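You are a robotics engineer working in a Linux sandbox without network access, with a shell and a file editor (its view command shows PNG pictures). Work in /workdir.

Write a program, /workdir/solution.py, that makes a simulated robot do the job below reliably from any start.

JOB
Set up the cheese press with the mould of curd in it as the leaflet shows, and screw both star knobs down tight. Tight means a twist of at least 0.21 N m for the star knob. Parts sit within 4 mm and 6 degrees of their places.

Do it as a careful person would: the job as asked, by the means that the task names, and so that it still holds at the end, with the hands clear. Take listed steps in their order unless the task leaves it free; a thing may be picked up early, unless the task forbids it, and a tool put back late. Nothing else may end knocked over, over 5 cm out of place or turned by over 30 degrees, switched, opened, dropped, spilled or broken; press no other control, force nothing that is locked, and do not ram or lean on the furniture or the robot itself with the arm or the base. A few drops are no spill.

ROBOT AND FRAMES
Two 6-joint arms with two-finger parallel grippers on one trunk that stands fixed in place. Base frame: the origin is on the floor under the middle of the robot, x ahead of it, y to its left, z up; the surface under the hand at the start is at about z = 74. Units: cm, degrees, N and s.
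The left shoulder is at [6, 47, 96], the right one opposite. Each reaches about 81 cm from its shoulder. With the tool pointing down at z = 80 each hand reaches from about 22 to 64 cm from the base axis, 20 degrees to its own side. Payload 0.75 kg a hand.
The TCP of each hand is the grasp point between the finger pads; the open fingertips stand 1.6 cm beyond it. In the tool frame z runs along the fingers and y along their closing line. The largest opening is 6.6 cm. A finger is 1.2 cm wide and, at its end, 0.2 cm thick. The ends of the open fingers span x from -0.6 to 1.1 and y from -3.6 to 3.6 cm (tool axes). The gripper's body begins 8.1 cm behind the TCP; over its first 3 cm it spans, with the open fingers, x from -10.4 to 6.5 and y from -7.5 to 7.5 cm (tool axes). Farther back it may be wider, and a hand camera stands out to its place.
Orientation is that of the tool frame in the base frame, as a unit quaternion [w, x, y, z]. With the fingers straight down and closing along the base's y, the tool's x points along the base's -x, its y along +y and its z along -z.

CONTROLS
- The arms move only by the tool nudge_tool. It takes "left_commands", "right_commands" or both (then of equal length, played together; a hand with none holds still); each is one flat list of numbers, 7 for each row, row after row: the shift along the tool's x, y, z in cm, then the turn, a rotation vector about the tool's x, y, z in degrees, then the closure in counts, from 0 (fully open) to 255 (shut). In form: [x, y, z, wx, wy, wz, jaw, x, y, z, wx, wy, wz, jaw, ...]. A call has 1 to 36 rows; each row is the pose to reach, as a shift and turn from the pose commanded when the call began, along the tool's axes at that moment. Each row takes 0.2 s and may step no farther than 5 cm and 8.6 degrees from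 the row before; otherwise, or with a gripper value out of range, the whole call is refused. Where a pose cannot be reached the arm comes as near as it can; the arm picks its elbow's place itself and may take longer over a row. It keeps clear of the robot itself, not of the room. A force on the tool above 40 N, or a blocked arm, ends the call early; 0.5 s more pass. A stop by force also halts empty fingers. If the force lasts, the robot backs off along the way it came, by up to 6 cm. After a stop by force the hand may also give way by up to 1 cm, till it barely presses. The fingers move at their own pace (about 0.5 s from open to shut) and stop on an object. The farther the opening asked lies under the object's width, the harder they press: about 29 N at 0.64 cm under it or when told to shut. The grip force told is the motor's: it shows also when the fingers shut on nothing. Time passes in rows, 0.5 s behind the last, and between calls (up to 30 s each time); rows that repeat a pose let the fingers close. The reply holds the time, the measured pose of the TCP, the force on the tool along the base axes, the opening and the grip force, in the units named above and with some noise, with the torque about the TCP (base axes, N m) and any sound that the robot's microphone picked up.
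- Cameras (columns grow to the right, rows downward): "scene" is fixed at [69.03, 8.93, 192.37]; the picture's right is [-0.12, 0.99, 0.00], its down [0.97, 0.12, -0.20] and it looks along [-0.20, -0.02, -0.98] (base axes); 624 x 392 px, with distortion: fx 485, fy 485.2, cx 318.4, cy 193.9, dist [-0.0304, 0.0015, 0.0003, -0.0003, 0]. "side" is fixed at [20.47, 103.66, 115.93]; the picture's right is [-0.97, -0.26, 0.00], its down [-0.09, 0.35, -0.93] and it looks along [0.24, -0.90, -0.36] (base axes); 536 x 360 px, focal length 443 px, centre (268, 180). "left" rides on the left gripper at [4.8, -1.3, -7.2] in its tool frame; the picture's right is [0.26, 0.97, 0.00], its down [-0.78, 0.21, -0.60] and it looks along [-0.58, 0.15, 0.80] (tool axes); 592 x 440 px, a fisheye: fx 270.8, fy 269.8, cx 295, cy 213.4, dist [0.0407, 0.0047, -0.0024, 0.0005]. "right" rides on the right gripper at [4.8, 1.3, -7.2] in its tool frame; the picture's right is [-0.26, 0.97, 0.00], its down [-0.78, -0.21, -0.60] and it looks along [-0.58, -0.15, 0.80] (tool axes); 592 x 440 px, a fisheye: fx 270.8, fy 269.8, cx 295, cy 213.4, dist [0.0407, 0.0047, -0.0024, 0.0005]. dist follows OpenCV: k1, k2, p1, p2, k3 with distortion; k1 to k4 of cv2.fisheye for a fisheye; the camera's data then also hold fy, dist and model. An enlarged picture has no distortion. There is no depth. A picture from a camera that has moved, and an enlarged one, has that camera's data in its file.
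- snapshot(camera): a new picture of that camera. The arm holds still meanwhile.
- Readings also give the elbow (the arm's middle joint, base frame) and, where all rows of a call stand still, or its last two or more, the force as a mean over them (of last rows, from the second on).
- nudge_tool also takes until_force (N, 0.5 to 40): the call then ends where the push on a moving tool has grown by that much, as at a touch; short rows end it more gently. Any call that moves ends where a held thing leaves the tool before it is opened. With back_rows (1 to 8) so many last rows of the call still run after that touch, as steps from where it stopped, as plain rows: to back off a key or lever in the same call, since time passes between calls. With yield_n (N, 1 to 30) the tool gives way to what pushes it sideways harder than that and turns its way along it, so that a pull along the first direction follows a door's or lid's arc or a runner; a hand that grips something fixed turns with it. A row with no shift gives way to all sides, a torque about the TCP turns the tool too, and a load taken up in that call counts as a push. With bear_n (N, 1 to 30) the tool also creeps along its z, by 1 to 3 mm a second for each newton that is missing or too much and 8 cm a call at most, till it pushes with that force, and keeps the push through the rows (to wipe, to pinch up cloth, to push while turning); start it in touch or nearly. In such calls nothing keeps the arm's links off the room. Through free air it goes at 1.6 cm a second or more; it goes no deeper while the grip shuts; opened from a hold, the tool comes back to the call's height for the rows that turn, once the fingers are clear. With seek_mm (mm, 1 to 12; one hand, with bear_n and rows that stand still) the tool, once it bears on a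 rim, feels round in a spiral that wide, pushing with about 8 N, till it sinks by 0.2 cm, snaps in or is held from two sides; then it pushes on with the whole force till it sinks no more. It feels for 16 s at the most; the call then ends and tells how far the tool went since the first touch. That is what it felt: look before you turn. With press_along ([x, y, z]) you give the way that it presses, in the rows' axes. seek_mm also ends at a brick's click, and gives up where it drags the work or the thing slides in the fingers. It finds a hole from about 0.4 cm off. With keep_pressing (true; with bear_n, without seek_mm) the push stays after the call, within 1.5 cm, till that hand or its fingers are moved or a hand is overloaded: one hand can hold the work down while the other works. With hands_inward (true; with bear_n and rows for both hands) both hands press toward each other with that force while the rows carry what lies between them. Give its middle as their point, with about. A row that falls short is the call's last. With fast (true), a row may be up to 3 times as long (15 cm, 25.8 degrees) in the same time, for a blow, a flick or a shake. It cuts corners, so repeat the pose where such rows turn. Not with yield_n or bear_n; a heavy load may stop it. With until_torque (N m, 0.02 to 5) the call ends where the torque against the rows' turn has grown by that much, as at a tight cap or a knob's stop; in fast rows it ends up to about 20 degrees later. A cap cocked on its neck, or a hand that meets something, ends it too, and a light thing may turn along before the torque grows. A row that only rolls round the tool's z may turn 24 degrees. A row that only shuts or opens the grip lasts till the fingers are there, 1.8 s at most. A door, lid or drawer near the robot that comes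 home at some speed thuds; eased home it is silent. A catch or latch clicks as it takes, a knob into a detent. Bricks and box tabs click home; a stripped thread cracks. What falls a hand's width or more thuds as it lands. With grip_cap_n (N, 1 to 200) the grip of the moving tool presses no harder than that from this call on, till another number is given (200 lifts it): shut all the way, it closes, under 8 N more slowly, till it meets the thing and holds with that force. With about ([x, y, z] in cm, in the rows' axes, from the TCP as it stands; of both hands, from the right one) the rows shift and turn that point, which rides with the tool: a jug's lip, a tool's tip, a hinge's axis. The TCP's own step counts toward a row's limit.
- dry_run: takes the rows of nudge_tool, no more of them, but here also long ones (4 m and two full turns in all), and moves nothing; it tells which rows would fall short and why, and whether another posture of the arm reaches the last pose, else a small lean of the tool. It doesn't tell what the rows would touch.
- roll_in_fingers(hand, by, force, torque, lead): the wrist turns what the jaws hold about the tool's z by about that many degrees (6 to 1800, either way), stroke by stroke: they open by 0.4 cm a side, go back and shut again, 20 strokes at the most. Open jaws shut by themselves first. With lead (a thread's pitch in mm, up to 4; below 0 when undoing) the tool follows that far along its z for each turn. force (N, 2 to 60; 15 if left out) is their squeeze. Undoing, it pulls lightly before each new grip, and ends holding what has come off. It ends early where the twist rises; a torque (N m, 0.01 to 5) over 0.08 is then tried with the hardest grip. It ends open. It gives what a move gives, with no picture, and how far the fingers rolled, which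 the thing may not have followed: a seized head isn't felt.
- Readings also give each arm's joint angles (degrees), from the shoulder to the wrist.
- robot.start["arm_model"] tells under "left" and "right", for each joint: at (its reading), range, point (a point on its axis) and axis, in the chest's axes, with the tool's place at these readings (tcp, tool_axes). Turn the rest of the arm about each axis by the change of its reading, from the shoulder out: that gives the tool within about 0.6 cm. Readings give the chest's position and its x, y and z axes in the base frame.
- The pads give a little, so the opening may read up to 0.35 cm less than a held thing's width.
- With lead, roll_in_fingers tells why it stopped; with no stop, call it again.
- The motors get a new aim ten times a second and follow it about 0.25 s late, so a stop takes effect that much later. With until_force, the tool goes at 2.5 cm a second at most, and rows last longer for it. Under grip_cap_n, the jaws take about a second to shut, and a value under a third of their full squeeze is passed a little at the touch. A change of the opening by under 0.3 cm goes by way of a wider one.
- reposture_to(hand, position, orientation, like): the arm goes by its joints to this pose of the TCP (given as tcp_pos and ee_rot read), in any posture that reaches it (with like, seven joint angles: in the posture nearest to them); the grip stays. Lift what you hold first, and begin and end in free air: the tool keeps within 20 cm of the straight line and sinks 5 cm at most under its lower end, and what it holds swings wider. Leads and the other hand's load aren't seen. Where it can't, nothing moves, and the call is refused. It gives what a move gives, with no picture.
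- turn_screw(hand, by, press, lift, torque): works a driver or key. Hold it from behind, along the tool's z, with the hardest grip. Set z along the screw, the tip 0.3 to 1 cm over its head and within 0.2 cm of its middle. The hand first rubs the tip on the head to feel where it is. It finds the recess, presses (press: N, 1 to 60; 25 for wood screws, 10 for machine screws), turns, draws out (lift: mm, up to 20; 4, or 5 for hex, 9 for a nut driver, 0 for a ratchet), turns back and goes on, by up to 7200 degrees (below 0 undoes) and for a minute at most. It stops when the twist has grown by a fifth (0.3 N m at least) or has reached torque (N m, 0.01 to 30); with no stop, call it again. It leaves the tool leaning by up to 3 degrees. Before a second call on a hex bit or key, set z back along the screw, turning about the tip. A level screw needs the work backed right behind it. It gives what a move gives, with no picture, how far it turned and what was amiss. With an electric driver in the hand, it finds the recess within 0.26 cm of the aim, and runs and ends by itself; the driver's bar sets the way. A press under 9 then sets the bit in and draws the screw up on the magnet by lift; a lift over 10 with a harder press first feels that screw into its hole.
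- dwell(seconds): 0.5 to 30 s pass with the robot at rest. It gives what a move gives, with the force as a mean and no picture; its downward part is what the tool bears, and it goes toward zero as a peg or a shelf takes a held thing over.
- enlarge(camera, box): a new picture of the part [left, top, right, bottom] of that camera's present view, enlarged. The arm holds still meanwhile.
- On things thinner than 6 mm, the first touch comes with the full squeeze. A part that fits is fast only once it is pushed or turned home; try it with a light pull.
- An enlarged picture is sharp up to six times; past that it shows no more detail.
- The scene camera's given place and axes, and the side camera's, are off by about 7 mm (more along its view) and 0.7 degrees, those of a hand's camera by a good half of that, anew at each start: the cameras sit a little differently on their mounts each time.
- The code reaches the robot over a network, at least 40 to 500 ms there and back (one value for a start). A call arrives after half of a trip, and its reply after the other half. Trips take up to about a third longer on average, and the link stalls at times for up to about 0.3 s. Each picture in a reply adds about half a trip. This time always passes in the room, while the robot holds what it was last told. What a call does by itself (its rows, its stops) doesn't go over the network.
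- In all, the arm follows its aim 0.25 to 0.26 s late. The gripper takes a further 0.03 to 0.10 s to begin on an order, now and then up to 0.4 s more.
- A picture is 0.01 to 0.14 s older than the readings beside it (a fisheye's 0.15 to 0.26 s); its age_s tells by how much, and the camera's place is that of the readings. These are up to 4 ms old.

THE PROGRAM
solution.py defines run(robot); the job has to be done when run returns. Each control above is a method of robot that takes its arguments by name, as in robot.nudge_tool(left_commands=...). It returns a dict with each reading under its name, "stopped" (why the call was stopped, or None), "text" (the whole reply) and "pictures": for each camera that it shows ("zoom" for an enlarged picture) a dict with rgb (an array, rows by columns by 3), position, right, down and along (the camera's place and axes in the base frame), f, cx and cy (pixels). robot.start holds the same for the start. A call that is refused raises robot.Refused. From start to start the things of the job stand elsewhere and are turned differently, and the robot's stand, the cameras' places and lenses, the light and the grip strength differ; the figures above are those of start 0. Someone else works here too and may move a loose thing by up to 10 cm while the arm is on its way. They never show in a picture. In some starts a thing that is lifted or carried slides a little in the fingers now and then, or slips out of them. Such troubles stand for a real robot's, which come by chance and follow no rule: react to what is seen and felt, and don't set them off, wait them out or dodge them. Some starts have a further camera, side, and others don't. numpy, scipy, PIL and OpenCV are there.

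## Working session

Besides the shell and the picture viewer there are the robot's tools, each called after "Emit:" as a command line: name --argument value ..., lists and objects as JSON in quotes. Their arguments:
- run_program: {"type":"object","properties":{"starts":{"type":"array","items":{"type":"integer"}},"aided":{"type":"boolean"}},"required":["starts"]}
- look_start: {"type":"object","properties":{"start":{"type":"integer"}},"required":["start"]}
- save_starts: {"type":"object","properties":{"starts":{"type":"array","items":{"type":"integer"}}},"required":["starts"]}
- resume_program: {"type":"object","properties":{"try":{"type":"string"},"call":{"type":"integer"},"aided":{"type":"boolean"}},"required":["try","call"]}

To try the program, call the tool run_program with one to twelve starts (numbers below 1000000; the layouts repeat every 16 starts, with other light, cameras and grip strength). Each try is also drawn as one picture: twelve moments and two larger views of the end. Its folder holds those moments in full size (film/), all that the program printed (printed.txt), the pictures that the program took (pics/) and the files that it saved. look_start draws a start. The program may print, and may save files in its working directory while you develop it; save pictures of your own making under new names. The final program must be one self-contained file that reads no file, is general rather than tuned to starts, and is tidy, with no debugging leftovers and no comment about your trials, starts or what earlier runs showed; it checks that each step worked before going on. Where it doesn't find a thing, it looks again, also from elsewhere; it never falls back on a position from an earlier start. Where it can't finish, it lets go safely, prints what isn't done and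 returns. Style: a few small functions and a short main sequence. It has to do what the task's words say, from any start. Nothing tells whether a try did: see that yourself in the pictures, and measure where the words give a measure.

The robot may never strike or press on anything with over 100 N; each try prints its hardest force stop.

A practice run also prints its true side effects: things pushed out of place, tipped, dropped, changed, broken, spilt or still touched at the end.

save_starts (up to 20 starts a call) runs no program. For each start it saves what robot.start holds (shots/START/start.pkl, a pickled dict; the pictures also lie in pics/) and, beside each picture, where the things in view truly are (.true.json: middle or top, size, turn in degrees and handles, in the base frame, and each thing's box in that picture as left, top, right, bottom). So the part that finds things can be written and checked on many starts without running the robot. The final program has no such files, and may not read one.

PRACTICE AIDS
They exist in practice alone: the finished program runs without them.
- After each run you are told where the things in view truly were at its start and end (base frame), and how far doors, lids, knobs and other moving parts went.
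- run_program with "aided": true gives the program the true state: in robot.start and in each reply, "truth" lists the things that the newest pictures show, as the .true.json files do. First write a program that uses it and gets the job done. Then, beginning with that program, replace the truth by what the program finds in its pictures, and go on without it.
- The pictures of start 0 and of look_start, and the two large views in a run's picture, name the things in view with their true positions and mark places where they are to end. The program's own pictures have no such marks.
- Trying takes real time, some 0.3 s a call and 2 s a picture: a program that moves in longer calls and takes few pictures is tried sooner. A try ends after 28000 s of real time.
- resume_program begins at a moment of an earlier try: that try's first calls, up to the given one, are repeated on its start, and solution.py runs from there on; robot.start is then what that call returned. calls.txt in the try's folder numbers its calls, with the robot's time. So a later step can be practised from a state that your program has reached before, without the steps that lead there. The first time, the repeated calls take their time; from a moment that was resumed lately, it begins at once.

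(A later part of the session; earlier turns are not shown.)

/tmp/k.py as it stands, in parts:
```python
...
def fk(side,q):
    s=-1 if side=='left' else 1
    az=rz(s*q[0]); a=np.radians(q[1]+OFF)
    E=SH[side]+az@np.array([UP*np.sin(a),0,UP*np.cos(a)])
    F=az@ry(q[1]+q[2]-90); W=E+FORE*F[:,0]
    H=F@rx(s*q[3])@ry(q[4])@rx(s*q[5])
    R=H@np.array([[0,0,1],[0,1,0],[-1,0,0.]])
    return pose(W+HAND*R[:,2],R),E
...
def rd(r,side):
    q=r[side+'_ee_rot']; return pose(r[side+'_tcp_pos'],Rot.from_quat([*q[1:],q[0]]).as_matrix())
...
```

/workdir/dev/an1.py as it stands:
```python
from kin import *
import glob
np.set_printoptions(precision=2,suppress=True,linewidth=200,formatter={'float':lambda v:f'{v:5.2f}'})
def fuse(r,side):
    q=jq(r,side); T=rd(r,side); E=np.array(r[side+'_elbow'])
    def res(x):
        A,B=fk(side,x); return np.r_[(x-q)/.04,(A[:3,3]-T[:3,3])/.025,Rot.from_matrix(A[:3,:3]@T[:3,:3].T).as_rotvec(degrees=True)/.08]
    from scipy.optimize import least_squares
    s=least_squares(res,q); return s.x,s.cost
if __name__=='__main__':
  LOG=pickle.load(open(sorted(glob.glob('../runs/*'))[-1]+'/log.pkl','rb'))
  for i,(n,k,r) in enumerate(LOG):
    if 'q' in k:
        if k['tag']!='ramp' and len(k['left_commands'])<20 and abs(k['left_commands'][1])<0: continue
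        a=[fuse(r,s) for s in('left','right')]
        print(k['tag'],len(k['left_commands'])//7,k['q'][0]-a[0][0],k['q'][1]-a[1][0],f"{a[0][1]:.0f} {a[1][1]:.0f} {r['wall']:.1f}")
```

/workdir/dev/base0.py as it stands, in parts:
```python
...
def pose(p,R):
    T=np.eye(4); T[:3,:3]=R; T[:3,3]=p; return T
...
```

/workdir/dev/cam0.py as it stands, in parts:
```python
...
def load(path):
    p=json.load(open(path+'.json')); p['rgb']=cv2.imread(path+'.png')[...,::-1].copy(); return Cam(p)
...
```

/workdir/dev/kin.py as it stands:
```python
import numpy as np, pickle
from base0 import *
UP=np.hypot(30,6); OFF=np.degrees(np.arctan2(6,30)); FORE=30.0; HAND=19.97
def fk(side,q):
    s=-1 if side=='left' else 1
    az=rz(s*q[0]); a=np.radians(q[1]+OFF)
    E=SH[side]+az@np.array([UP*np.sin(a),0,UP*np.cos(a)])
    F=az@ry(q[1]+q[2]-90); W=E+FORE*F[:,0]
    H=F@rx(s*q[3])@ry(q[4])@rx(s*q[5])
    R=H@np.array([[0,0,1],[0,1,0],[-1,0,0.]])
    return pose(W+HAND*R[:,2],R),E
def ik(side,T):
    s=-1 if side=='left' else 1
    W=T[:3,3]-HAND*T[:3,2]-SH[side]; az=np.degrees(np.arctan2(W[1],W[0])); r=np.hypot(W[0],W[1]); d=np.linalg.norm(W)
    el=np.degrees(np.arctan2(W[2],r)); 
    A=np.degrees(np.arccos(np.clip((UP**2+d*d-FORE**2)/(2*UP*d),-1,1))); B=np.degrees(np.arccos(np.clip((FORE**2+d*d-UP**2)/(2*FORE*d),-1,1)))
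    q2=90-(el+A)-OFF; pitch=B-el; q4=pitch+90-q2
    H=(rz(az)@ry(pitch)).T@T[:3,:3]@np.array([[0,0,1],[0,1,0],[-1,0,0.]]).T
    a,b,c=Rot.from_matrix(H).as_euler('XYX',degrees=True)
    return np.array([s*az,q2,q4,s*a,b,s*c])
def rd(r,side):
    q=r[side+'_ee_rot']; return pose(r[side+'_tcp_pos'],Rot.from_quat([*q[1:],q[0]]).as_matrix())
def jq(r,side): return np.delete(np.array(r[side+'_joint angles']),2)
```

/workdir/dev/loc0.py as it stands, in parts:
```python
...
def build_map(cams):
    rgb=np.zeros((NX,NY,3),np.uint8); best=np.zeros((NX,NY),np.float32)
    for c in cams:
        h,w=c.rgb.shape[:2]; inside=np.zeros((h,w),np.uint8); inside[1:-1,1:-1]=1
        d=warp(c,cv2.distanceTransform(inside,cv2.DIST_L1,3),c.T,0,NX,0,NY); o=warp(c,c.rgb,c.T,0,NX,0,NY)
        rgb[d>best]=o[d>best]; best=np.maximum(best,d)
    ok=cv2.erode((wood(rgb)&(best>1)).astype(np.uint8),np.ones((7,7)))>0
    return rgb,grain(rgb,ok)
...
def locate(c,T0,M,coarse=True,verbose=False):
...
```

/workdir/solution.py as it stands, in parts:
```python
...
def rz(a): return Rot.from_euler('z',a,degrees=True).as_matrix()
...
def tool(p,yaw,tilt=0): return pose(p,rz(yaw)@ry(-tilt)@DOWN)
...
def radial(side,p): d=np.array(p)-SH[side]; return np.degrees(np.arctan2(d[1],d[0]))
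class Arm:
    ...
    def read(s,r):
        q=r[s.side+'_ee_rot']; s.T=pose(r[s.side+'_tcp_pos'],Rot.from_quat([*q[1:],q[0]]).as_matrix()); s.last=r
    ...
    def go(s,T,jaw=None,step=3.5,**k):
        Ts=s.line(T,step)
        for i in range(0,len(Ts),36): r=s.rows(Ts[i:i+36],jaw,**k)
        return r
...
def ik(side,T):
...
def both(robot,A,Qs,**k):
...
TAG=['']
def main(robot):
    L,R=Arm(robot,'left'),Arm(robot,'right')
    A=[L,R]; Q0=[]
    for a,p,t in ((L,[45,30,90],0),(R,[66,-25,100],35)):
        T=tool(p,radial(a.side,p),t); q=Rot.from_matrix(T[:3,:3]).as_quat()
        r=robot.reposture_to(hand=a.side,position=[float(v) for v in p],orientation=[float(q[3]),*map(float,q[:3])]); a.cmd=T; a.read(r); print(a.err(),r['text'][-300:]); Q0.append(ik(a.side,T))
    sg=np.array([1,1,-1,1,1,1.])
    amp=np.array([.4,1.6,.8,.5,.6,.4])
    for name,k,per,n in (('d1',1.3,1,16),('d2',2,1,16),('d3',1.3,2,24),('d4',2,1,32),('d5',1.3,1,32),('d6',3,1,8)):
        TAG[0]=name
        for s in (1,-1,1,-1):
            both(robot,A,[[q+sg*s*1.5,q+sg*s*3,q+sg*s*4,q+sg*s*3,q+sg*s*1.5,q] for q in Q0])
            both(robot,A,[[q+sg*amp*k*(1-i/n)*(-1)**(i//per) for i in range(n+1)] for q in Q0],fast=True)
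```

```bash
cd /workdir/dev; python3 an1.py
```

```text
d1 6 [-0.03 -2.32  0.11 -0.13 -0.11  0.16] [-0.03 -2.96  0.19 -0.09 -0.41 -0.11] 3 2 1.1
d1 17 [ 0.03 -1.64 -0.20  0.10 -0.30  0.10] [ 0.05 -2.38 -0.32  0.08 -0.12  0.08] 1 1 2.0
d1 6 [ 0.14 -0.20 -0.79  0.18  0.01  0.27] [ 0.07 -0.88  0.10  0.31 -0.60  0.30] 4 1 2.4
d1 17 [-0.02 -1.22 -0.30 -0.10  0.09  0.08] [-0.06 -1.97  0.09  0.29 -0.31 -0.21] 2 2 2.0
d1 6 [-0.27 -2.31  0.19 -0.11 -0.32 -0.29] [-0.05 -3.28  0.69 -0.42 -0.71 -0.12] 3 1 1.7
d1 17 [-0.04 -1.52 -0.38  0.10 -0.10 -0.10] [-0.07 -2.26 -0.51  0.08  0.08 -0.10] 0 2 2.2
d1 6 [ 0.17  0.16 -1.21  0.21  0.39  0.09] [ 0.23 -0.57 -0.59  0.12  0.01  0.60] 1 2 1.8
d1 17 [ 0.14 -1.23 -0.31 -0.11 -0.11  0.20] [-0.01 -1.67 -0.23 -0.03 -0.33  0.09] 1 4 2.2
d2 6 [ 0.04 -2.48  0.33 -0.22 -0.30  0.10] [-0.07 -2.99  0.19 -0.29 -0.50 -0.20] 3 1 1.8
d2 17 [-0.05 -1.22 -0.29 -0.09 -0.10  0.02] [ 0.04 -1.39  0.07  0.00 -0.32 -0.00] 1 1 2.1
d2 6 [ 0.20 -0.24 -0.69  0.10  0.02  0.29] [ 0.22 -0.38 -0.72  0.08 -0.01  0.48] 2 3 1.6
d2 17 [ 0.03 -1.51 -0.20 -0.11 -0.10  0.01] [-0.06 -1.74 -0.68 -0.00 -0.11 -0.01] 3 1 2.0
d2 6 [-0.26 -2.52  0.61  0.01 -0.70 -0.19] [ 0.00 -3.26  0.80 -0.41 -0.70 -0.02] 1 3 1.8
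d2 17 [-0.04 -1.34 -0.20 -0.01 -0.20 -0.01] [ 0.02 -1.94 -0.40  0.18 -0.01 -0.01] 0 2 2.1
d2 6 [ 0.07 -0.13 -0.79  0.27  0.11  0.17] [-0.06 -0.17 -1.41  0.39  0.40  0.27] 2 3 1.6
d2 17 [ 0.05 -1.19 -0.38 -0.10  0.00  0.10] [ 0.01 -1.66 -0.01  0.10 -0.21  0.00] 2 1 2.1
d3 6 [-0.23 -2.43  0.50 -0.12 -0.50 -0.22] [-0.08 -3.04  0.60 -0.21 -0.92 -0.21] 2 2 1.6
d3 25 [-0.01 -1.44  0.01  0.10 -0.07 -0.01] [-0.05 -1.74 -0.20  0.09 -0.50 -0.11] 2 4 2.8
d3 6 [ 0.14 -0.22 -0.50  0.29 -0.10  0.08] [-0.05 -0.28 -1.30  0.40  0.50 -0.01] 2 1 1.6
d3 25 [ 0.08 -1.32 -0.17  0.11 -0.08  0.19] [ 0.15 -1.56 -0.40 -0.19 -0.02  0.48] 1 2 2.7
d3 6 [-0.15 -2.39  0.34 -0.12 -0.40 -0.31] [-0.07 -2.81  0.27 -0.21 -0.61 -0.13] 2 2 1.6
d3 25 [ 0.08 -1.40 -0.16  0.10 -0.18 -0.02] [ 0.02 -1.54 -0.50 -0.01 -0.02  0.20] 2 2 2.7
d3 6 [ 0.16  0.10 -1.30  0.28  0.58  0.38] [ 0.27 -0.38 -0.82  0.01 -0.01  0.58] 3 3 1.6
d3 25 [ 0.05 -1.33 -0.07  0.01 -0.18 -0.10] [-0.04 -1.68 -0.22  0.01 -0.22  0.21] 0 1 2.7
d4 6 [-0.27 -2.53  0.59  0.09 -0.50 -0.41] [-0.13 -3.17  0.79 -0.01 -0.91 -0.21] 2 2 1.6
d4 33 [-0.02 -1.22 -0.21  0.09 -0.01 -0.01] [-0.04 -1.56  0.00  0.11 -0.29 -0.11] 2 2 3.6
d4 6 [-0.05 -0.08 -0.97  0.39  0.41 -0.10] [-0.07 -0.45 -0.89  0.50  0.10 -0.11] 3 1 1.6
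d4 33 [ 0.06 -1.43 -0.11 -0.11 -0.11  0.08] [ 0.03 -1.68 -0.72  0.01  0.08  0.30] 2 1 3.6
d4 6 [-0.03 -2.57  0.62 -0.19 -0.69 -0.09] [-0.07 -2.88  0.19 -0.12 -0.31 -0.22] 4 1 1.7
d4 33 [ 0.06 -1.32 -0.08  0.11  0.12  0.10] [-0.03 -1.48 -0.41  0.30 -0.01 -0.22] 1 1 3.7
d4 6 [ 0.15 -0.11 -1.01  0.20  0.38  0.19] [ 0.16  0.03 -1.52  0.09  0.48  0.59] 2 1 1.8
d4 33 [ 0.18 -1.32 -0.38 -0.09  0.01  0.20] [ 0.02 -1.37 -0.20  0.10 -0.49  0.00] 1 1 4.6
d5 6 [-0.20 -2.30  0.11  0.10 -0.29 -0.52] [-0.13 -3.08  0.48  0.02 -0.71 -0.31] 4 2 2.2
d5 33 [ 0.05 -1.68 -0.08  0.20 -0.20  0.09] [-0.07 -2.02 -0.18  0.30 -0.10 -0.30] 2 3 4.0
d5 6 [ 0.04 -0.12 -1.00  0.41  0.40 -0.01] [ 0.08 -0.10 -1.63  0.39  0.48 -0.02] 2 2 1.9
d5 33 [-0.04 -1.23 -0.22  0.18  0.09 -0.00] [ 0.01 -1.18 -0.32 -0.01 -0.12  0.20] 3 1 3.7
d5 6 [-0.25 -2.41  0.31 -0.10 -0.60 -0.20] [-0.15 -2.73 -0.09 -0.21 -0.41 -0.31] 1 3 1.9
d5 33 [ 0.05 -1.49 -0.16 -0.11 -0.18  0.10] [-0.08 -2.07 -0.39  0.29 -0.30 -0.32] 2 2 5.4
d5 6 [ 0.14 -0.10 -0.97  0.16  0.21 -0.01] [ 0.10 -0.48 -0.83  0.29  0.08  0.39] 2 3 2.3
d5 33 [ 0.04 -1.11 -0.28 -0.00 -0.09  0.09] [-0.05 -1.67 -0.11  0.12 -0.10 -0.08] 2 1 5.1
d6 6 [-0.05 -2.51  0.52 -0.18 -0.68 -0.10] [-0.16 -2.96  0.09 -0.11 -0.23 -0.21] 2 2 2.2
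d6 9 [-0.23 -1.20 -0.60  0.10 -0.02 -0.22] [-0.15 -1.77 -0.22  0.32 -0.32 -0.30] 3 3 1.9
d6 6 [ 0.14 -0.02 -1.00  0.27  0.29  0.19] [-0.03 -0.50 -0.62  0.31  0.18  0.20] 2 1 1.3
d6 9 [ 0.06 -1.03 -0.22 -0.01 -0.00 -0.01] [ 0.05 -1.88 -0.22  0.29 -0.21 -0.03] 2 2 2.0
d6 6 [-0.14 -2.23  0.10 -0.22 -0.40  0.07] [-0.20 -3.07  0.38 -0.01 -0.61 -0.31] 2 2 2.0
d6 9 [-0.00 -1.14 -0.33 -0.01 -0.01  0.08] [-0.03 -1.59  0.08  0.21 -0.51 -0.11] 5 2 1.7
d6 6 [ 0.22 -0.41 -0.40  0.39 -0.09  0.01] [ 0.24 -0.66 -0.21  0.09 -0.32  0.69] 3 2 1.4
d6 9 [-0.04 -0.93 -0.69  0.07 -0.01 -0.12] [-0.08 -0.98 -0.23  0.20 -0.22 -0.11] 1 2 1.8
```

```bash
cd /workdir; python3 - <<'EOF'
s=open('solution.py').read()
i=s.index("def main(robot):")
s=s[:i]+'''def main(robot):
    L,R=Arm(robot,'left'),Arm(robot,'right')
    def rep(a,T):
        q=Rot.from_matrix(T[:3,:3]).as_quat()
        r=robot.reposture_to(hand=a.side,position=[float(v) for v in T[:3,3]],orientation=[float(q[3]),*map(float,q[:3])]); a.cmd=T; a.read(r)
    rep(L,tool([25,25,108],-30)); rep(R,tool([25,-25,108],30))
    L.go(tool([18,72,108],60));R.go(tool([18,-72,108],-60))
    robot.snapshot(camera='scene')
    for y in (80,230):
        for x in (90,320): robot.enlarge(camera='scene',box=[x,y,x+240,y+150])
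    robot.enlarge(camera='scene',box=[265,178,400,272])
    R.go(tool([35,-40,105],0))
    p=[52,-30,90]; T=tool(p,radial('right',p),10); R.go(T); q=ik('right',T)
    sg=np.array([1,1,-1,1,1,1.])*np.array([1,2,1.5,1.5,1.5,1.5]); TAG[0]='loop'
    for v in list(np.arange(1,9)*.2)+list(1.6-np.arange(1,15)*.2)+list(-1.2+np.arange(1,11)*.2):
        both(robot,[R],[[q+sg*v]]); robot.snapshot(camera='right')
    rng=np.random.default_rng(0)
    for i in range(36):
        p=[rng.uniform(30,64),rng.uniform(-50,-15),rng.uniform(86,100)]
        d=np.hypot(p[0]-6,p[1]+47)
        t=max(0,(d-52)*2.6)+rng.uniform(0,12); y=radial('right',p)
        T=tool(p,y,t); T[:3,:3]=T[:3,:3]@rz(rng.uniform(-120,120) if t<15 else rng.uniform(-40,40))
        R.go(T); robot.snapshot(camera='right')
'''
open('solution.py','w').write(s)
EOF
```

```text
(no output)
```

Emit:
run_program --starts '[0]' --aided true

```text
start 0: the program ran to its end; ended at 133 s after 148 calls; force stops 0; side effects: none; picture: runs/007_start0/film.png
truly, at the start (base frame, cm): press base middle [51.7, 9.1, 85.2], turned -95.0 degrees; whey pan middle [39.0, 34.9, 75.2], turned 7.0 degrees; draining grid middle [59.7, 36.3, 76.1], turned -81.0 degrees; cheese mould middle [73.1, -33.5, 77.6], turned -21.0 degrees; follower middle [37.7, -28.2, 76.0], turned -100.0 degrees; pressing block middle [29.5, -9.1, 76.8], turned -40.0 degrees; cross bar middle [42.2, 50.5, 75.0], turned -16.0 degrees; spring middle [39.3, -4.4, 75.6], turned -119.0 degrees; brass washer middle [58.1, -16.8, 76.0], turned -97.0 degrees; spring middle [66.0, 11.5, 75.6], turned -151.0 degrees; brass washer middle [53.1, -16.2, 76.0], turned -97.0 degrees; star knob middle [67.9, -21.1, 75.1], turned 33.0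 degrees; star knob middle [37.5, -14.4, 75.1], turned 32.0 degrees; peg board middle [55.6, -17.0, 75.2], turned 173.0 degrees
truly, at the end (base frame, cm): press base middle [51.7, 9.1, 85.2], turned -95.0 degrees; whey pan middle [39.0, 34.9, 75.2], turned 7.0 degrees; draining grid middle [59.7, 36.3, 76.1], turned -81.0 degrees; cheese mould middle [73.1, -33.5, 77.6], turned -21.0 degrees; follower middle [37.7, -28.2, 76.0], turned -100.0 degrees; pressing block middle [29.5, -9.1, 76.8], turned -40.0 degrees; cross bar middle [42.2, 50.5, 75.0], turned -16.0 degrees; spring middle [39.3, -4.4, 75.6], turned -119.0 degrees; brass washer middle [57.2, -16.4, 76.0], turned -101.0 degrees; spring middle [66.0, 11.5, 75.6], turned -151.0 degrees; brass washer middle [52.3, -15.4, 76.0], turned -101.0 degrees; star knob middle [66.9, -20.8, 75.4], turned 53.0 degrees; star knob middle [37.5, -14.4, 75.1], turned 32.0 degrees; peg board middle [54.6, -16.3, 75.2], turned 168.0 degrees
```

```bash
cd /workdir/dev; cat > an2.py <<'EOF'
from an1 import *
from loc0 import *
import os,sys
D=sorted(glob.glob('../runs/*'))[-1] if len(sys.argv)<2 else sys.argv[1]
LOG=pickle.load(open(D+'/log.pkl','rb'))
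zs=sorted(glob.glob(D+'/pics/*zoom.png'))
rgb,M=build_map([load(z[:-4]) for z in zs[:4]])
out=[]
for i,(n,k,r) in enumerate(LOG):
    if n=='snapshot' and k['camera'] in('left','right'):
        s=k['camera']; c=load(D+f'/pics/{i:03d}_{s}'); res=locate(c,c.T,M)
        if res is None: print(i,None); continue
        rr=r if s+'_tcp_pos' in r else LOG[i-1][2]
        out.append(dict(i=i,side=s,Tc=c.T,T=res[0],n=res[1],sd=res[3],q=fuse(rr,s)[0],Tr=rd(rr,s),tag=LOG[i-1][1].get('tag')))
print([k for k in r]); pickle.dump(out,open('/tmp/poses.pkl','wb'))
for o in out:
    mount=np.linalg.inv(o['Tr'])@o['Tc']; qt=ik(o['side'],o['T']@np.linalg.inv(mount)); Tt=o['T']@np.linalg.inv(mount)
    print(o['i'],o['n'],'q',o['q'],'true-q',qt-o['q'],'dtcp',Tt[:3,3]-o['Tr'][:3,3])
EOF
python3 an2.py
```

```text
Traceback (most recent call last):
  File "/workdir/dev/an2.py", line 11, in <module>
    s=k['camera']; c=load(D+f'/pics/{i:03d}_{s}'); res=locate(c,c.T,M)
                     ~~~~^^^^^^^^^^^^^^^^^^^^^^^^
  File "/workdir/dev/cam0.py", line 21, in load
    p=json.load(open(path+'.json')); p['rgb']=cv2.imread(path+'.png')[...,::-1].copy(); return Cam(p)
                ~~~~^^^^^^^^^^^^^^
FileNotFoundError: [Errno 2] No such file or directory: '../runs/007_start0/pics/014_right.json'
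```

```bash
cd /workdir/dev; ls ../runs/007_start0/pics/*.png | head -20 | xargs -n1 basename | tr '\n' ' '; head -16 ../runs/007_start0/calls.txt | cut -c1-100; python3 - <<'EOF'
s=open('an2.py').read()
s=s.replace("out=[]\n","out=[]; hp=[f for f in sorted(glob.glob(D+'/pics/*.png')) if ('left' in f or 'right' in f) and '/000_' not in f]\n").replace("load(D+f'/pics/{i:03d}_{s}')","load(hp.pop(0)[:-4])")
open('an2.py','w').write(s)
EOF
python3 an2.py
```

```text
000_left.png 000_right.png 000_scene.png 000_side.png 006_scene.png 007_zoom.png 008_zoom.png 009_zoom.png 010_zoom.png 011_zoom.png 016_right.png 018_right.png 020_right.png 022_right.png 024_right.png 027_right.png 029_right.png 031_right.png 033_right.png 035_right.png 1 1.2 s reposture_to
2 2.5 s reposture_to
3 5.9 s nudge_tool
4 9.3 s nudge_tool
5 9.4 s snapshot
6 9.5 s enlarge
7 9.5 s enlarge
8 9.6 s enlarge
9 9.7 s enlarge
10 9.8 s enlarge
11 12.5 s nudge_tool
12 14.7 s nudge_tool
13 15.5 s nudge_tool
14 15.5 s snapshot
15 16.3 s nudge_tool
16 16.4 s snapshot
['stopped', 'text', 'taken', 'truth', 'wall', 'pictures']
14 91 q [20.28 24.99 88.22  0.00 58.31  0.01] true-q [-0.88 -0.48  1.15  4.88 -2.03 -2.27] dtcp [-0.06  0.69 -0.05]
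16 94 q [20.62 25.45 87.87 -0.00 58.59  0.79] true-q [-0.86 -0.53  1.12  4.89 -2.05 -2.32] dtcp [-0.05  0.70  0.01]
18 90 q [20.67 25.62 87.74  0.80 58.70  0.72] true-q [-0.89 -0.52  1.26  4.91 -2.20 -2.28] dtcp [-0.04  0.69 -0.02]
20 94 q [20.88 25.97 87.69  1.01 58.79  0.72] true-q [-0.85 -0.48  1.09  4.93 -2.08 -2.25] dtcp [-0.02  0.74  0.01]
22 95 q [21.19 26.55 87.09  1.22 59.30  1.42] true-q [-0.90 -0.70  1.45  4.91 -2.36 -2.36] dtcp [-0.06  0.67  0.01]
24 101 q [21.32 26.88 86.78  1.41 59.78  1.92] true-q [-0.83 -0.62  1.38  4.84 -2.36 -2.39] dtcp [-0.07  0.71 -0.00]
26 103 q [21.58 27.29 86.50  1.59 60.00  2.01] true-q [-0.88 -0.46  1.10  4.91 -2.07 -2.32] dtcp [-0.03  0.73  0.00]
28 102 q [21.68 27.78 86.21  2.29 60.11  1.99] true-q [-0.87 -0.47  1.12  5.00 -2.09 -2.45] dtcp [-0.02  0.77  0.01]
30 101 q [21.70 27.78 86.21  1.91 60.12  2.21] true-q [-0.84 -0.44  1.05  5.03 -1.94 -2.32] dtcp [-0.06  0.79 -0.00]
32 100 q [21.59 27.78 86.20  1.92 60.10  2.11] true-q [-0.83 -0.47  1.16  5.08 -2.15 -2.37] dtcp [-0.05  0.81 -0.01]
34 99 q [21.41 27.77 86.20  1.50 60.01  1.70] true-q [-0.81 -0.39  0.92  4.98 -1.88 -2.29] dtcp [-0.03  0.81  0.01]
36 96 q [21.01 27.77 86.52  1.50 59.21  0.80] true-q [-0.75 -0.47  0.95  4.93 -1.72 -2.13] dtcp [-0.07  0.81  0.07]
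38 96 q [20.96 27.77 86.59  1.09 59.20  0.81] true-q [-0.79 -0.45  1.05  4.99 -1.98 -2.35] dtcp [-0.06  0.82 -0.00]
40 97 q [20.63 27.61 86.73  0.90 59.10  0.70] true-q [-0.81 -0.48  1.14  5.13 -2.14 -2.22] dtcp [-0.04  0.82 -0.00]
42 95 q [20.63 27.18 87.22  0.40 58.61  0.70] true-q [-0.79 -0.41  1.06  4.87 -2.00 -2.22] dtcp [-0.04  0.76 -0.05]
44 99 q [20.33 26.55 87.88  0.32 58.10 -0.09] true-q [-0.81 -0.35  0.91  4.97 -1.88 -2.22] dtcp [-0.02  0.76 -0.05]
46 90 q [20.28 26.25 88.09 -0.29 57.81 -0.08] true-q [-0.82 -0.42  1.01  4.94 -1.92 -2.22] dtcp [-0.05  0.75 -0.05]
48 91 q [20.00 25.81 88.23 -0.39 57.60 -0.29] true-q [-0.86 -0.39  1.06  4.99 -1.94 -2.32] dtcp [-0.06  0.72 -0.06]
50 95 q [19.87 25.67 88.31 -0.79 57.52 -0.69] true-q [-0.81 -0.42  1.02  4.98 -1.94 -2.25] dtcp [-0.06  0.78 -0.06]
52 93 q [19.52 25.10 88.62 -0.78 57.22 -1.48] true-q [-0.75 -0.33  0.94  4.77 -1.84 -1.99] dtcp [-0.05  0.73 -0.08]
54 94 q [19.47 24.58 89.32 -1.49 56.61 -1.38] true-q [-0.84 -0.41  0.95  4.97 -1.85 -2.22] dtcp [-0.04  0.75 -0.03]
56 92 q [19.11 24.17 89.51 -1.57 56.41 -1.59] true-q [-0.81 -0.40  1.00  4.94 -1.93 -2.18] dtcp [-0.04  0.74 -0.07]
58 92 q [19.10 24.08 89.62 -1.58 56.40 -1.59] true-q [-0.86 -0.54  1.22  4.93 -2.08 -2.25] dtcp [-0.07  0.69 -0.04]
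60 92 q [19.30 24.08 89.62 -1.51 56.81 -1.40] true-q [-0.90 -0.49  1.12  4.75 -2.08 -2.23] dtcp [-0.01  0.63 -0.04]
62 92 q [19.55 24.08 89.42 -1.11 57.11 -0.99] true-q [-0.93 -0.53  1.23  4.82 -2.07 -2.34] dtcp [-0.06  0.63 -0.06]
64 92 q [19.73 24.09 88.82 -0.48 57.52 -0.89] true-q [-0.79 -0.46  1.24  4.67 -2.13 -2.15] dtcp [-0.08  0.66 -0.12]
66 92 q [19.98 24.08 88.80 -0.49 57.60 -0.29] true-q [-0.93 -0.48  1.13  4.91 -2.07 -2.44] dtcp [-0.03  0.65 -0.04]
68 95 q [20.18 24.66 88.39 -0.19 58.01 -0.28] true-q [-0.89 -0.55  1.16  4.78 -2.12 -2.22] dtcp [-0.03  0.65 -0.01]
70 94 q [20.42 24.91 88.23 -0.08 58.31  0.41] true-q [-0.86 -0.51  1.16  4.89 -2.16 -2.33] dtcp [-0.02  0.71 -0.01]
72 92 q [20.61 25.36 87.89  0.11 58.60  0.51] true-q [-0.82 -0.55  1.16  4.88 -2.05 -2.22] dtcp [-0.07  0.73 -0.01]
74 93 q [20.72 25.57 87.81  0.73 58.61  0.82] true-q [-0.87 -0.53  1.14  4.89 -2.06 -2.37] dtcp [-0.02  0.69  0.01]
76 95 q [20.96 25.89 87.63  0.99 58.81  0.82] true-q [-0.92 -0.56  1.29  4.90 -2.19 -2.31] dtcp [-0.04  0.67 -0.02]
78 75 q [ 8.22 27.98 89.02 -0.21 63.61 74.71] true-q [ 0.04 -1.02  1.85  5.24 -2.71 -2.63] dtcp [-0.14  1.61  0.01]
80 99 q [18.22 31.70 66.99 -0.28 60.88 35.21] true-q [-0.72 -1.09  2.63  4.39 -2.57 -0.82] dtcp [-0.37  0.48 -0.23]
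82 78 q [-3.20 33.86 56.99 -0.02 89.51 54.80] true-q [ 0.43 -2.28  4.39  4.92 -4.07 -2.39] dtcp [-0.10  2.10 -0.20]
84 169 q [41.99 11.77 100.92 -0.10 65.41 -18.40] true-q [-1.70  0.10  0.12  5.01 -1.70 -1.98] dtcp [ 0.21  0.67 -0.05]
86 116 q [ 3.49 -20.71 133.00 -0.20 61.00 27.71] true-q [ 1.94 -0.75  1.59  4.56 -2.51 -0.78] dtcp [-0.16  2.20 -0.35]
88 166 q [40.39 20.37 76.00 -0.11 76.31 36.09] true-q [-1.22 -1.94  3.29  5.04 -3.17 -2.37] dtcp [-0.66  0.31 -0.02]
90 90 q [12.78 26.08 89.30  0.01 56.61  6.51] true-q [-0.41 -0.84  1.44  5.09 -1.81 -2.13] dtcp [-0.27  1.08  0.10]
92 172 q [21.66 -0.75 108.60 -0.08 62.51 -34.28] true-q [-1.32  0.52  0.44  5.11 -2.48 -1.73] dtcp [ 0.42  0.89 -0.39]
94 130 q [11.11 16.20 92.42 -0.09 68.20 -26.20] true-q [-0.50 -1.73  2.47  5.09 -2.58 -2.82] dtcp [-0.48  1.16  0.17]
96 98 q [ 5.29 35.02 61.63 -0.01 76.91 79.50] true-q [-0.40 -1.71  3.21  5.22 -2.96 -3.40] dtcp [-0.32  1.35  0.02]
98 125 q [ 5.87 34.36 58.99  0.07 89.20 -39.09] true-q [-1.21 -0.58  1.64  5.13 -2.16 -1.75] dtcp [ 0.10  0.72 -0.27]
100 169 q [23.42 -5.11 114.94 -0.09 69.03 -107.31] true-q [-1.02  1.29 -1.03  5.11 -1.68 -1.83] dtcp [ 0.70  1.45 -0.14]
102 120 q [ 6.12 10.00 116.32  0.04 47.79 -48.68] true-q [-0.63 -0.27  0.69  5.22 -1.68 -3.39] dtcp [ 0.14  0.90 -0.02]
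104 196 q [ 5.02 19.66 77.59 -0.07 79.21 -94.19] true-q [-0.85 -0.44  1.70  5.01 -2.93 -1.39] dtcp [ 0.25  1.01 -0.43]
106 101 q [32.98 28.51 78.81 -0.02 57.30 -0.20] true-q [-1.85 -0.84  1.41  5.32 -1.87 -4.35] dtcp [ 0.15 -0.15  0.20]
108 177 q [26.32  8.78 94.11 -0.09 67.31 -8.99] true-q [-0.66  0.25  0.44  4.97 -2.27 -2.18] dtcp [ 0.10  1.22 -0.24]
110 102 q [16.50 27.69 76.22 -0.01 67.82 -19.99] true-q [-0.68 -1.52  2.17  4.87 -2.05 -2.05] dtcp [-0.45  0.84  0.31]
112 157 q [23.91 34.26 54.31 -0.01 86.84 54.70] true-q [-0.61 -1.31  2.64  4.76 -2.86 -3.00] dtcp [-0.35  1.03 -0.11]
114 74 q [28.82 40.58 76.72  0.11 23.31 38.31] true-q [-0.66 -0.70  0.37  2.73  0.06  0.41] dtcp [ 0.14 -0.33  0.51]
116 63 q [ 2.11 29.00 67.43  0.42 63.72 25.61] true-q [-0.09 -1.55  4.46  4.79 -4.57 -1.85] dtcp [-0.31  1.32 -0.70]
118 171 q [ 6.93  5.99 102.60  0.23 62.18 -56.19] true-q [-0.96  0.20  0.22  5.07 -2.06 -1.61] dtcp [ 0.54  0.89 -0.06]
120 132 q [16.22 16.69 82.42 -0.10 81.31 55.32] true-q [-0.37 -1.28  2.22  4.94 -2.67 -2.92] dtcp [-0.43  1.32 -0.09]
122 89 q [-2.11 19.28 84.50 -0.01 77.39 62.00] true-q [ 0.60 -1.74  2.80  5.07 -2.72 -1.88] dtcp [-0.27  2.18 -0.01]
124 130 q [19.03 21.40 91.54  6.52 62.05 174.92] true-q [-0.10  0.44 -0.69  4.97 -1.52 -1.58] dtcp [ 0.49  1.60  0.26]
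126 133 q [18.57 21.49 91.52  6.80 62.53 175.10] true-q [-0.09  0.39 -0.51  5.07 -1.73 -1.69] dtcp [ 0.46  1.66  0.22]
128 54 q [ 8.01 17.62 129.33  6.39 26.52 147.39] true-q [ 1.46  0.36 -1.22  4.78 -0.49  0.25] dtcp [ 0.83  1.71  0.28]
130 84 q [22.01 15.89 117.04  6.59 43.44 174.99] true-q [ 0.27  0.58 -0.77  4.99 -1.58 -1.31] dtcp [ 0.54  1.60  0.08]
132 70 q [ 6.17 15.02 125.16  9.64 41.12 162.33] true-q [ 1.66  0.41 -0.29  5.53 -2.09 -0.81] dtcp [ 0.73  2.15  0.02]
134 74 q [11.26 14.28 125.13  9.42 39.72 175.22] true-q [ 0.29  0.52 -0.46  5.49 -1.75 -1.60] dtcp [ 0.75  1.44  0.01]
136 76 q [11.30 14.21 125.15  9.89 39.72 175.29] true-q [ 0.55  0.62 -0.56  5.16 -1.78 -1.38] dtcp [ 0.76  1.51  0.01]
138 86 q [40.29 52.01 53.63  6.38 63.52 53.80] true-q [-0.65 -1.02  1.91  4.65 -2.55 -0.86] dtcp [-0.20  0.71  0.36]
140 55 q [21.37 69.77 28.19 -1.52 70.20 45.40] true-q [-0.73 -2.36  5.03  4.82 -4.05 -1.98] dtcp [-0.21  0.72 -0.02]
142 131 q [33.48 34.79 81.24  7.80 56.93 166.71] true-q [-0.34  1.01 -1.88  4.55 -0.79 -2.20] dtcp [ 0.54  1.53  0.29]
144 156 q [37.29 22.86 89.19  8.58 61.02 115.39] true-q [-0.21  0.34 -0.43  4.99 -1.77 -0.96] dtcp [-0.01  1.56  0.26]
146 146 q [26.30 68.60 13.01 15.20 89.12 148.31] true-q [-0.44  0.27 -1.70  4.82 -1.52 -1.45] dtcp [ 0.73  1.58  1.36]
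148 105 q [14.05 26.48 89.01  0.30 54.41 85.81] true-q [ 0.26  0.32  0.06  5.27 -1.55 -0.47] dtcp [ 0.06  1.77 -0.15]
```

```bash
cd /workdir/dev; cat > an3.py <<'EOF'
from an1 import *
from scipy.optimize import least_squares
O=pickle.load(open('/tmp/poses.pkl','rb')); O=[o for o in O if o['i'] not in(114,146) and (o['i']>76 or o['i']%10==0)]
side=O[0]['side']
mount=np.mean([np.linalg.inv(o['Tr'])@o['Tc'] for o in O],0); print(mount); mount[:3,:3]=Rot.from_matrix(mount[:3,:3]).as_matrix()
def X(v): return pose(v[:3],Rot.from_rotvec(v[3:6],degrees=True).as_matrix())
def height(q):
    T,E=fk(side,q); W=T[:3,3]-HAND*T[:3,2]; g=T@np.array([-2,0,-10.5,1])
    return 0.8*(E[2]*.65)+0.7*(E[2]+W[2])/2+0.65*g[2]
def tau(q): return np.array([(height(q+e)-height(q-e))/2 for e in np.eye(6)])*57.3*0.0981
for o in O: o['tau']=tau(o['q']); o['Tc2']=o['Tc']
def model(x,o):
    q=o['q']+x[6:12]-x[18:24]*o['tau']
    T=fk(side,q)[0]@np.linalg.inv(fk(side,o['q'])[0])@o['Tc']@np.linalg.inv(mount)@X(x[12:18])@mount
    C=pose([45,-10,74],np.eye(3)); T=C@X(x[:6])@np.linalg.inv(C)@T; T[:3,3]=C[:3,3]+(T[:3,3]-C[:3,3])*(1+x[24]/100); return T
def resid(x):
    return np.array([np.r_[(lambda T:np.r_[(o['T']@np.linalg.inv(mount))[:3,3]-(T@np.linalg.inv(mount))[:3,3],Rot.from_matrix(o['T'][:3,:3]@T[:3,:3].T).as_rotvec(degrees=True)])(model(x,o))] for o in O])
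for name,sd in (('nocomp',[2]*6+[3]*6+[.5]*6+[1e-4]*6+[1]),('comp',[2]*6+[3]*6+[.5]*6+[1]*6+[1])):
    sd=np.array(sd)
    s=least_squares(lambda x:np.r_[(resid(x)/[.05,.05,.05,.1,.1,.1]).ravel(),x/sd],np.zeros(25),loss='soft_l1'); r=resid(s.x)
    print(name,'world',s.x[:6],'dq',s.x[6:12],'mount',s.x[12:18],'comp',s.x[18:24],'scale',s.x[24]); print(' rms',r.std(0))
for o,rr,p in zip(O,r,[O[0]]+O): print(o['i'],rr,'tau',o['tau'],'dq',np.sign(o['q']-p['q']).astype(int), 'joint',ik(side,o['T']@np.linalg.inv(mount))-ik(side,model(s.x,o)@np.linalg.inv(mount)))
EOF
python3 an3.py
```

```text
[[-0.25 -0.78 -0.58  4.80]
 [ 0.97 -0.20 -0.15  1.28]
 [-0.00 -0.60  0.80 -7.23]
 [ 0.00  0.00  0.00  1.00]]
nocomp world [ 0.34  0.47  0.38  0.32 -0.02 -0.58] dq [-1.09 -0.43  0.56  4.79 -1.42 -3.04] mount [ 0.45 -0.28  0.15  0.01  0.06 -0.05] comp [ 0.00  0.00 -0.00 -0.00  0.00  0.00] scale -1.251551971980994
 rms [ 0.17  0.24  0.16  0.14  0.24  0.75]
comp world [ 0.43  0.40  0.19  0.32 -0.06 -0.46] dq [-1.07 -1.48  1.73  4.72 -0.97 -2.83] mount [ 0.52 -0.27  0.24 -0.04  0.15 -0.05] comp [-0.00  0.11 -0.45 -0.96  0.32  1.93] scale -1.5699581752893599
 rms [ 0.17  0.22  0.16  0.13  0.23  0.75]
20 [ 0.04  0.01  0.02 -0.07 -0.06 -0.05] tau [ 0.00 -6.30 -2.90  0.01 -0.21 -0.00] dq [0 0 0 0 0 0] joint [ 0.04  0.04 -0.11 -0.11  0.02  0.13]
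30 [ 0.01  0.03 -0.02 -0.02 -0.00 -0.05] tau [ 0.00 -6.42 -2.88  0.01 -0.19 -0.00] dq [ 1  1 -1  1  1  1] joint [ 0.05  0.06 -0.05 -0.04 -0.02  0.11]
40 [ 0.03  0.08 -0.00  0.15  0.04 -0.18] tau [ 0.00 -6.40 -2.88  0.01 -0.20 -0.00] dq [-1 -1  1 -1 -1 -1] joint [ 0.03  0.09 -0.15  0.14  0.03  0.16]
50 [ 0.01  0.07 -0.02 -0.08 -0.02 -0.06] tau [ 0.00 -6.28 -2.90 -0.00 -0.22  0.00] dq [-1 -1  1 -1 -1 -1] joint [ 0.12  0.08 -0.10 -0.13  0.01  0.24]
60 [ 0.07 -0.07  0.02 -0.10 -0.10 -0.07] tau [ 0.00 -6.17 -2.92 -0.01 -0.23  0.00] dq [-1 -1  1 -1 -1 -1] joint [-0.05  0.03 -0.09 -0.16 -0.00  0.09]
70 [ 0.06 -0.01  0.03 -0.08 -0.13  0.02] tau [ 0.00 -6.24 -2.92 -0.00 -0.22  0.00] dq [ 1  1 -1  1  1  1] joint [ 0.01  0.01 -0.06 -0.14 -0.05  0.05]
78 [ 0.10 -0.04  0.06  0.17 -0.45  0.94] tau [ 0.00 -6.20 -2.65 -0.11 -0.03  0.00] dq [-1  1  1 -1  1  1] joint [-0.12 -0.12  0.09  0.16 -0.35 -1.17]
80 [-0.12 -0.27 -0.17 -0.13  0.55 -1.12] tau [ 0.00 -7.05 -3.22 -0.08 -0.31 -0.03] dq [ 1  1 -1 -1 -1 -1] joint [-0.11 -0.04  0.27 -0.41  0.25  1.19]
82 [ 0.25  0.46  0.01 -0.12 -0.55  1.22] tau [ 0.00 -6.99 -3.01 -0.10 -0.07  0.00] dq [-1  1 -1  1  1  1] joint [ 0.55  0.16 -0.28 -0.07 -0.38 -0.69]
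84 [ 0.07 -0.03  0.02 -0.09  0.17 -1.22] tau [ 0.00 -5.06 -2.86  0.04 -0.14  0.00] dq [ 1 -1  1 -1 -1 -1] joint [-0.08  0.11 -0.20 -0.04  0.18  1.17]
86 [-0.13  0.37 -0.00 -0.25  0.20  1.37] tau [-0.00 -1.99 -2.91 -0.06 -0.18 -0.01] dq [-1 -1  1 -1 -1  1] joint [ 1.01 -0.00 -0.03 -0.22  0.27 -0.25]
88 [-0.37 -0.39  0.03  0.20 -0.05 -0.46] tau [ 0.00 -6.05 -3.10 -0.08 -0.18 -0.01] dq [ 1  1 -1  1  1  1] joint [-0.11 -1.22  1.83  0.09 -0.80  0.27]
90 [-0.11  0.22  0.16  0.02  0.13  0.20] tau [ 0.00 -6.28 -2.87 -0.01 -0.21 -0.00] dq [-1  1  1  1 -1 -1] joint [ 0.27 -0.16 -0.08  0.02  0.36  0.09]
92 [ 0.23 -0.05 -0.25  0.06  0.27 -1.10] tau [ 0.00 -4.04 -3.01  0.07 -0.20  0.01] dq [ 1 -1  1 -1  1 -1] joint [-0.18  0.59 -0.23 -0.02 -0.21  0.93]
94 [-0.50  0.19  0.31  0.01 -0.41  0.73] tau [ 0.00 -5.53 -2.94  0.05 -0.15  0.00] dq [-1  1 -1 -1  1  1] joint [ 0.38 -1.21  1.19 -0.02 -0.36 -0.38]
96 [-0.06 -0.24  0.11  0.07 -0.06  1.41] tau [ 0.00 -7.07 -3.01 -0.12 -0.09 -0.01] dq [-1  1 -1  1  1  1] joint [-0.36 -0.18  0.12  0.32  0.15 -1.82]
98 [ 0.10 -0.20 -0.07  0.12  0.30 -0.90] tau [-0.00 -7.02 -3.01  0.08 -0.07 -0.00] dq [ 1 -1 -1  1  1 -1] joint [-0.29  0.40 -0.53  0.15  0.37  0.63]
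100 [ 0.10 -0.09  0.07 -0.03  0.48 -0.72] tau [ 0.00 -3.35 -2.74  0.11  0.03  0.00] dq [ 1 -1  1 -1 -1 -1] joint [-0.29  0.30 -0.49  0.12  0.62  0.45]
102 [-0.13  0.01  0.12 -0.09  0.07  1.16] tau [ 0.00 -4.56 -2.52  0.08 -0.15  0.01] dq [-1  1  1  1 -1  1] joint [-0.00 -0.26  0.08  0.06  0.34 -1.19]
104 [-0.25 -0.13 -0.28  0.07 -0.04 -0.93] tau [ 0.00 -5.84 -2.95  0.13 -0.03  0.01] dq [-1  1 -1 -1  1 -1] joint [-0.14 -0.53  1.35  0.01 -0.93  0.72]
106 [ 0.04 -0.56  0.16 -0.07 -0.03  0.84] tau [ 0.00 -6.69 -3.09  0.00 -0.28  0.00] dq [ 1  1  1  1 -1  1] joint [-0.66 -0.54  0.59  0.44  0.10 -1.71]
108 [ 0.15  0.42 -0.13  0.04  0.09  0.05] tau [ 0.00 -5.02 -3.10  0.02 -0.23  0.00] dq [-1 -1  1 -1  1 -1] joint [ 0.41  0.67 -0.66  0.00  0.03  0.37]
110 [-0.44  0.13  0.36  0.03 -0.02 -0.07] tau [ 0.00 -6.59 -3.06  0.04 -0.21  0.01] dq [-1  1 -1  1  1 -1] joint [ 0.29 -0.98  0.91 -0.04  0.01  0.37]
112 [ 0.08 -0.03 -0.02 -0.19 -0.22  0.87] tau [ 0.00 -7.07 -3.06 -0.10 -0.12 -0.01] dq [ 1  1 -1  1  1  1] joint [-0.00  0.12 -0.18 -0.16  0.00 -0.88]
116 [ 0.02  0.30 -0.55 -0.01 -0.23  0.19] tau [ 0.00 -6.87 -3.24 -0.05 -0.31 -0.02] dq [-1 -1  1  1 -1 -1] joint [ 0.33  0.11  0.95 -0.00 -1.30  0.03]
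118 [ 0.23 -0.10  0.06  0.18  0.09 -0.84] tau [ 0.00 -4.63 -2.96  0.10 -0.17  0.02] dq [ 1 -1  1 -1 -1 -1] joint [-0.21  0.35 -0.58  0.07  0.25  0.64]
120 [-0.00 -0.15  0.05 -0.05 -0.20  1.08] tau [ 0.00 -5.61 -2.97 -0.10 -0.07  0.00] dq [ 1  1 -1 -1  1  1] joint [-0.15 -0.16  0.14 -0.07 -0.06 -1.23]
122 [-0.05  0.33  0.16 -0.04 -0.07  0.89] tau [-0.00 -5.76 -2.91 -0.11 -0.05  0.00] dq [-1  1  1  1 -1  1] joint [ 0.45 -0.19 -0.04 -0.04  0.19 -0.41]
124 [-0.11 -0.07  0.01  0.07 -0.01  0.05] tau [ 0.00 -5.67 -2.64  0.05  0.07  0.01] dq [ 1  1  1  1 -1  1] joint [-0.07 -0.24  0.37  0.10 -0.12 -0.19]
126 [-0.14 -0.03 -0.02  0.09  0.00  0.04] tau [ 0.00 -5.67 -2.63  0.05  0.08  0.01] dq [-1  1 -1  1  1  1] joint [-0.01 -0.24  0.43  0.12 -0.20 -0.14]
128 [ 0.34  0.26  0.24  0.22  0.12 -0.13] tau [ 0.00 -4.28 -1.56 -0.02  0.04 -0.00] dq [-1 -1  1 -1 -1 -1] joint [ 0.23  0.05 -0.92  0.03  0.94  0.44]
130 [-0.12  0.00 -0.04  0.05 -0.06 -0.01] tau [ 0.00 -4.63 -2.07  0.03  0.09  0.01] dq [ 1 -1 -1  1  1  1] joint [ 0.06 -0.15  0.35  0.08 -0.27 -0.02]
132 [-0.01  0.42  0.00 -0.02 -0.19  0.53] tau [ 0.00 -4.24 -1.75  0.03  0.14  0.01] dq [-1 -1  1  1 -1 -1] joint [ 0.73  0.02 -0.04 -0.01 -0.20  0.18]
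134 [-0.03 -0.17 -0.04  0.08 -0.01 -0.01] tau [ 0.00 -4.22 -1.80  0.04  0.12  0.01] dq [ 1 -1 -1 -1 -1  1] joint [-0.32 -0.04  0.19  0.20 -0.10 -0.49]
136 [-0.03 -0.09 -0.05 -0.05 -0.06  0.14] tau [ 0.00 -4.22 -1.80  0.05  0.12  0.01] dq [ 1 -1  1  1  1  1] joint [-0.11 -0.01  0.14 -0.02 -0.15 -0.27]
138 [-0.19  0.05 -0.01 -0.00  0.09 -1.31] tau [ 0.00 -8.03 -3.02 -0.04 -0.19 -0.03] dq [ 1  1 -1 -1  1 -1] joint [ 0.24 -0.44  0.88 -0.27 -0.65  1.57]
140 [ 0.02 -0.09 -0.15  0.01 -0.03 -0.24] tau [ 0.00 -8.67 -3.13 -0.10 -0.21 -0.02] dq [-1  1 -1 -1  1 -1] joint [-0.07 -0.01  0.31 -0.04 -0.35  0.16]
142 [-0.00  0.06 -0.13 -0.26 -0.14  0.72] tau [ 0.00 -6.64 -2.60  0.04  0.05  0.01] dq [ 1 -1  1  1 -1  1] joint [ 0.13  0.25 -0.21 -0.25  0.08 -0.48]
144 [-0.04  0.11 -0.11  0.08  0.28 -0.83] tau [ 0.00 -5.89 -2.74 -0.03 -0.02 -0.01] dq [ 1 -1  1  1  1 -1] joint [ 0.11  0.15 -0.01  0.11 -0.16  0.89]
148 [ 0.21  0.36 -0.16  0.45  0.58 -0.84] tau [ 0.00 -6.21 -2.77 -0.11 -0.12 -0.02] dq [-1  1 -1 -1 -1 -1] joint [ 0.20  0.86 -1.14  0.40  0.67  0.93]
```

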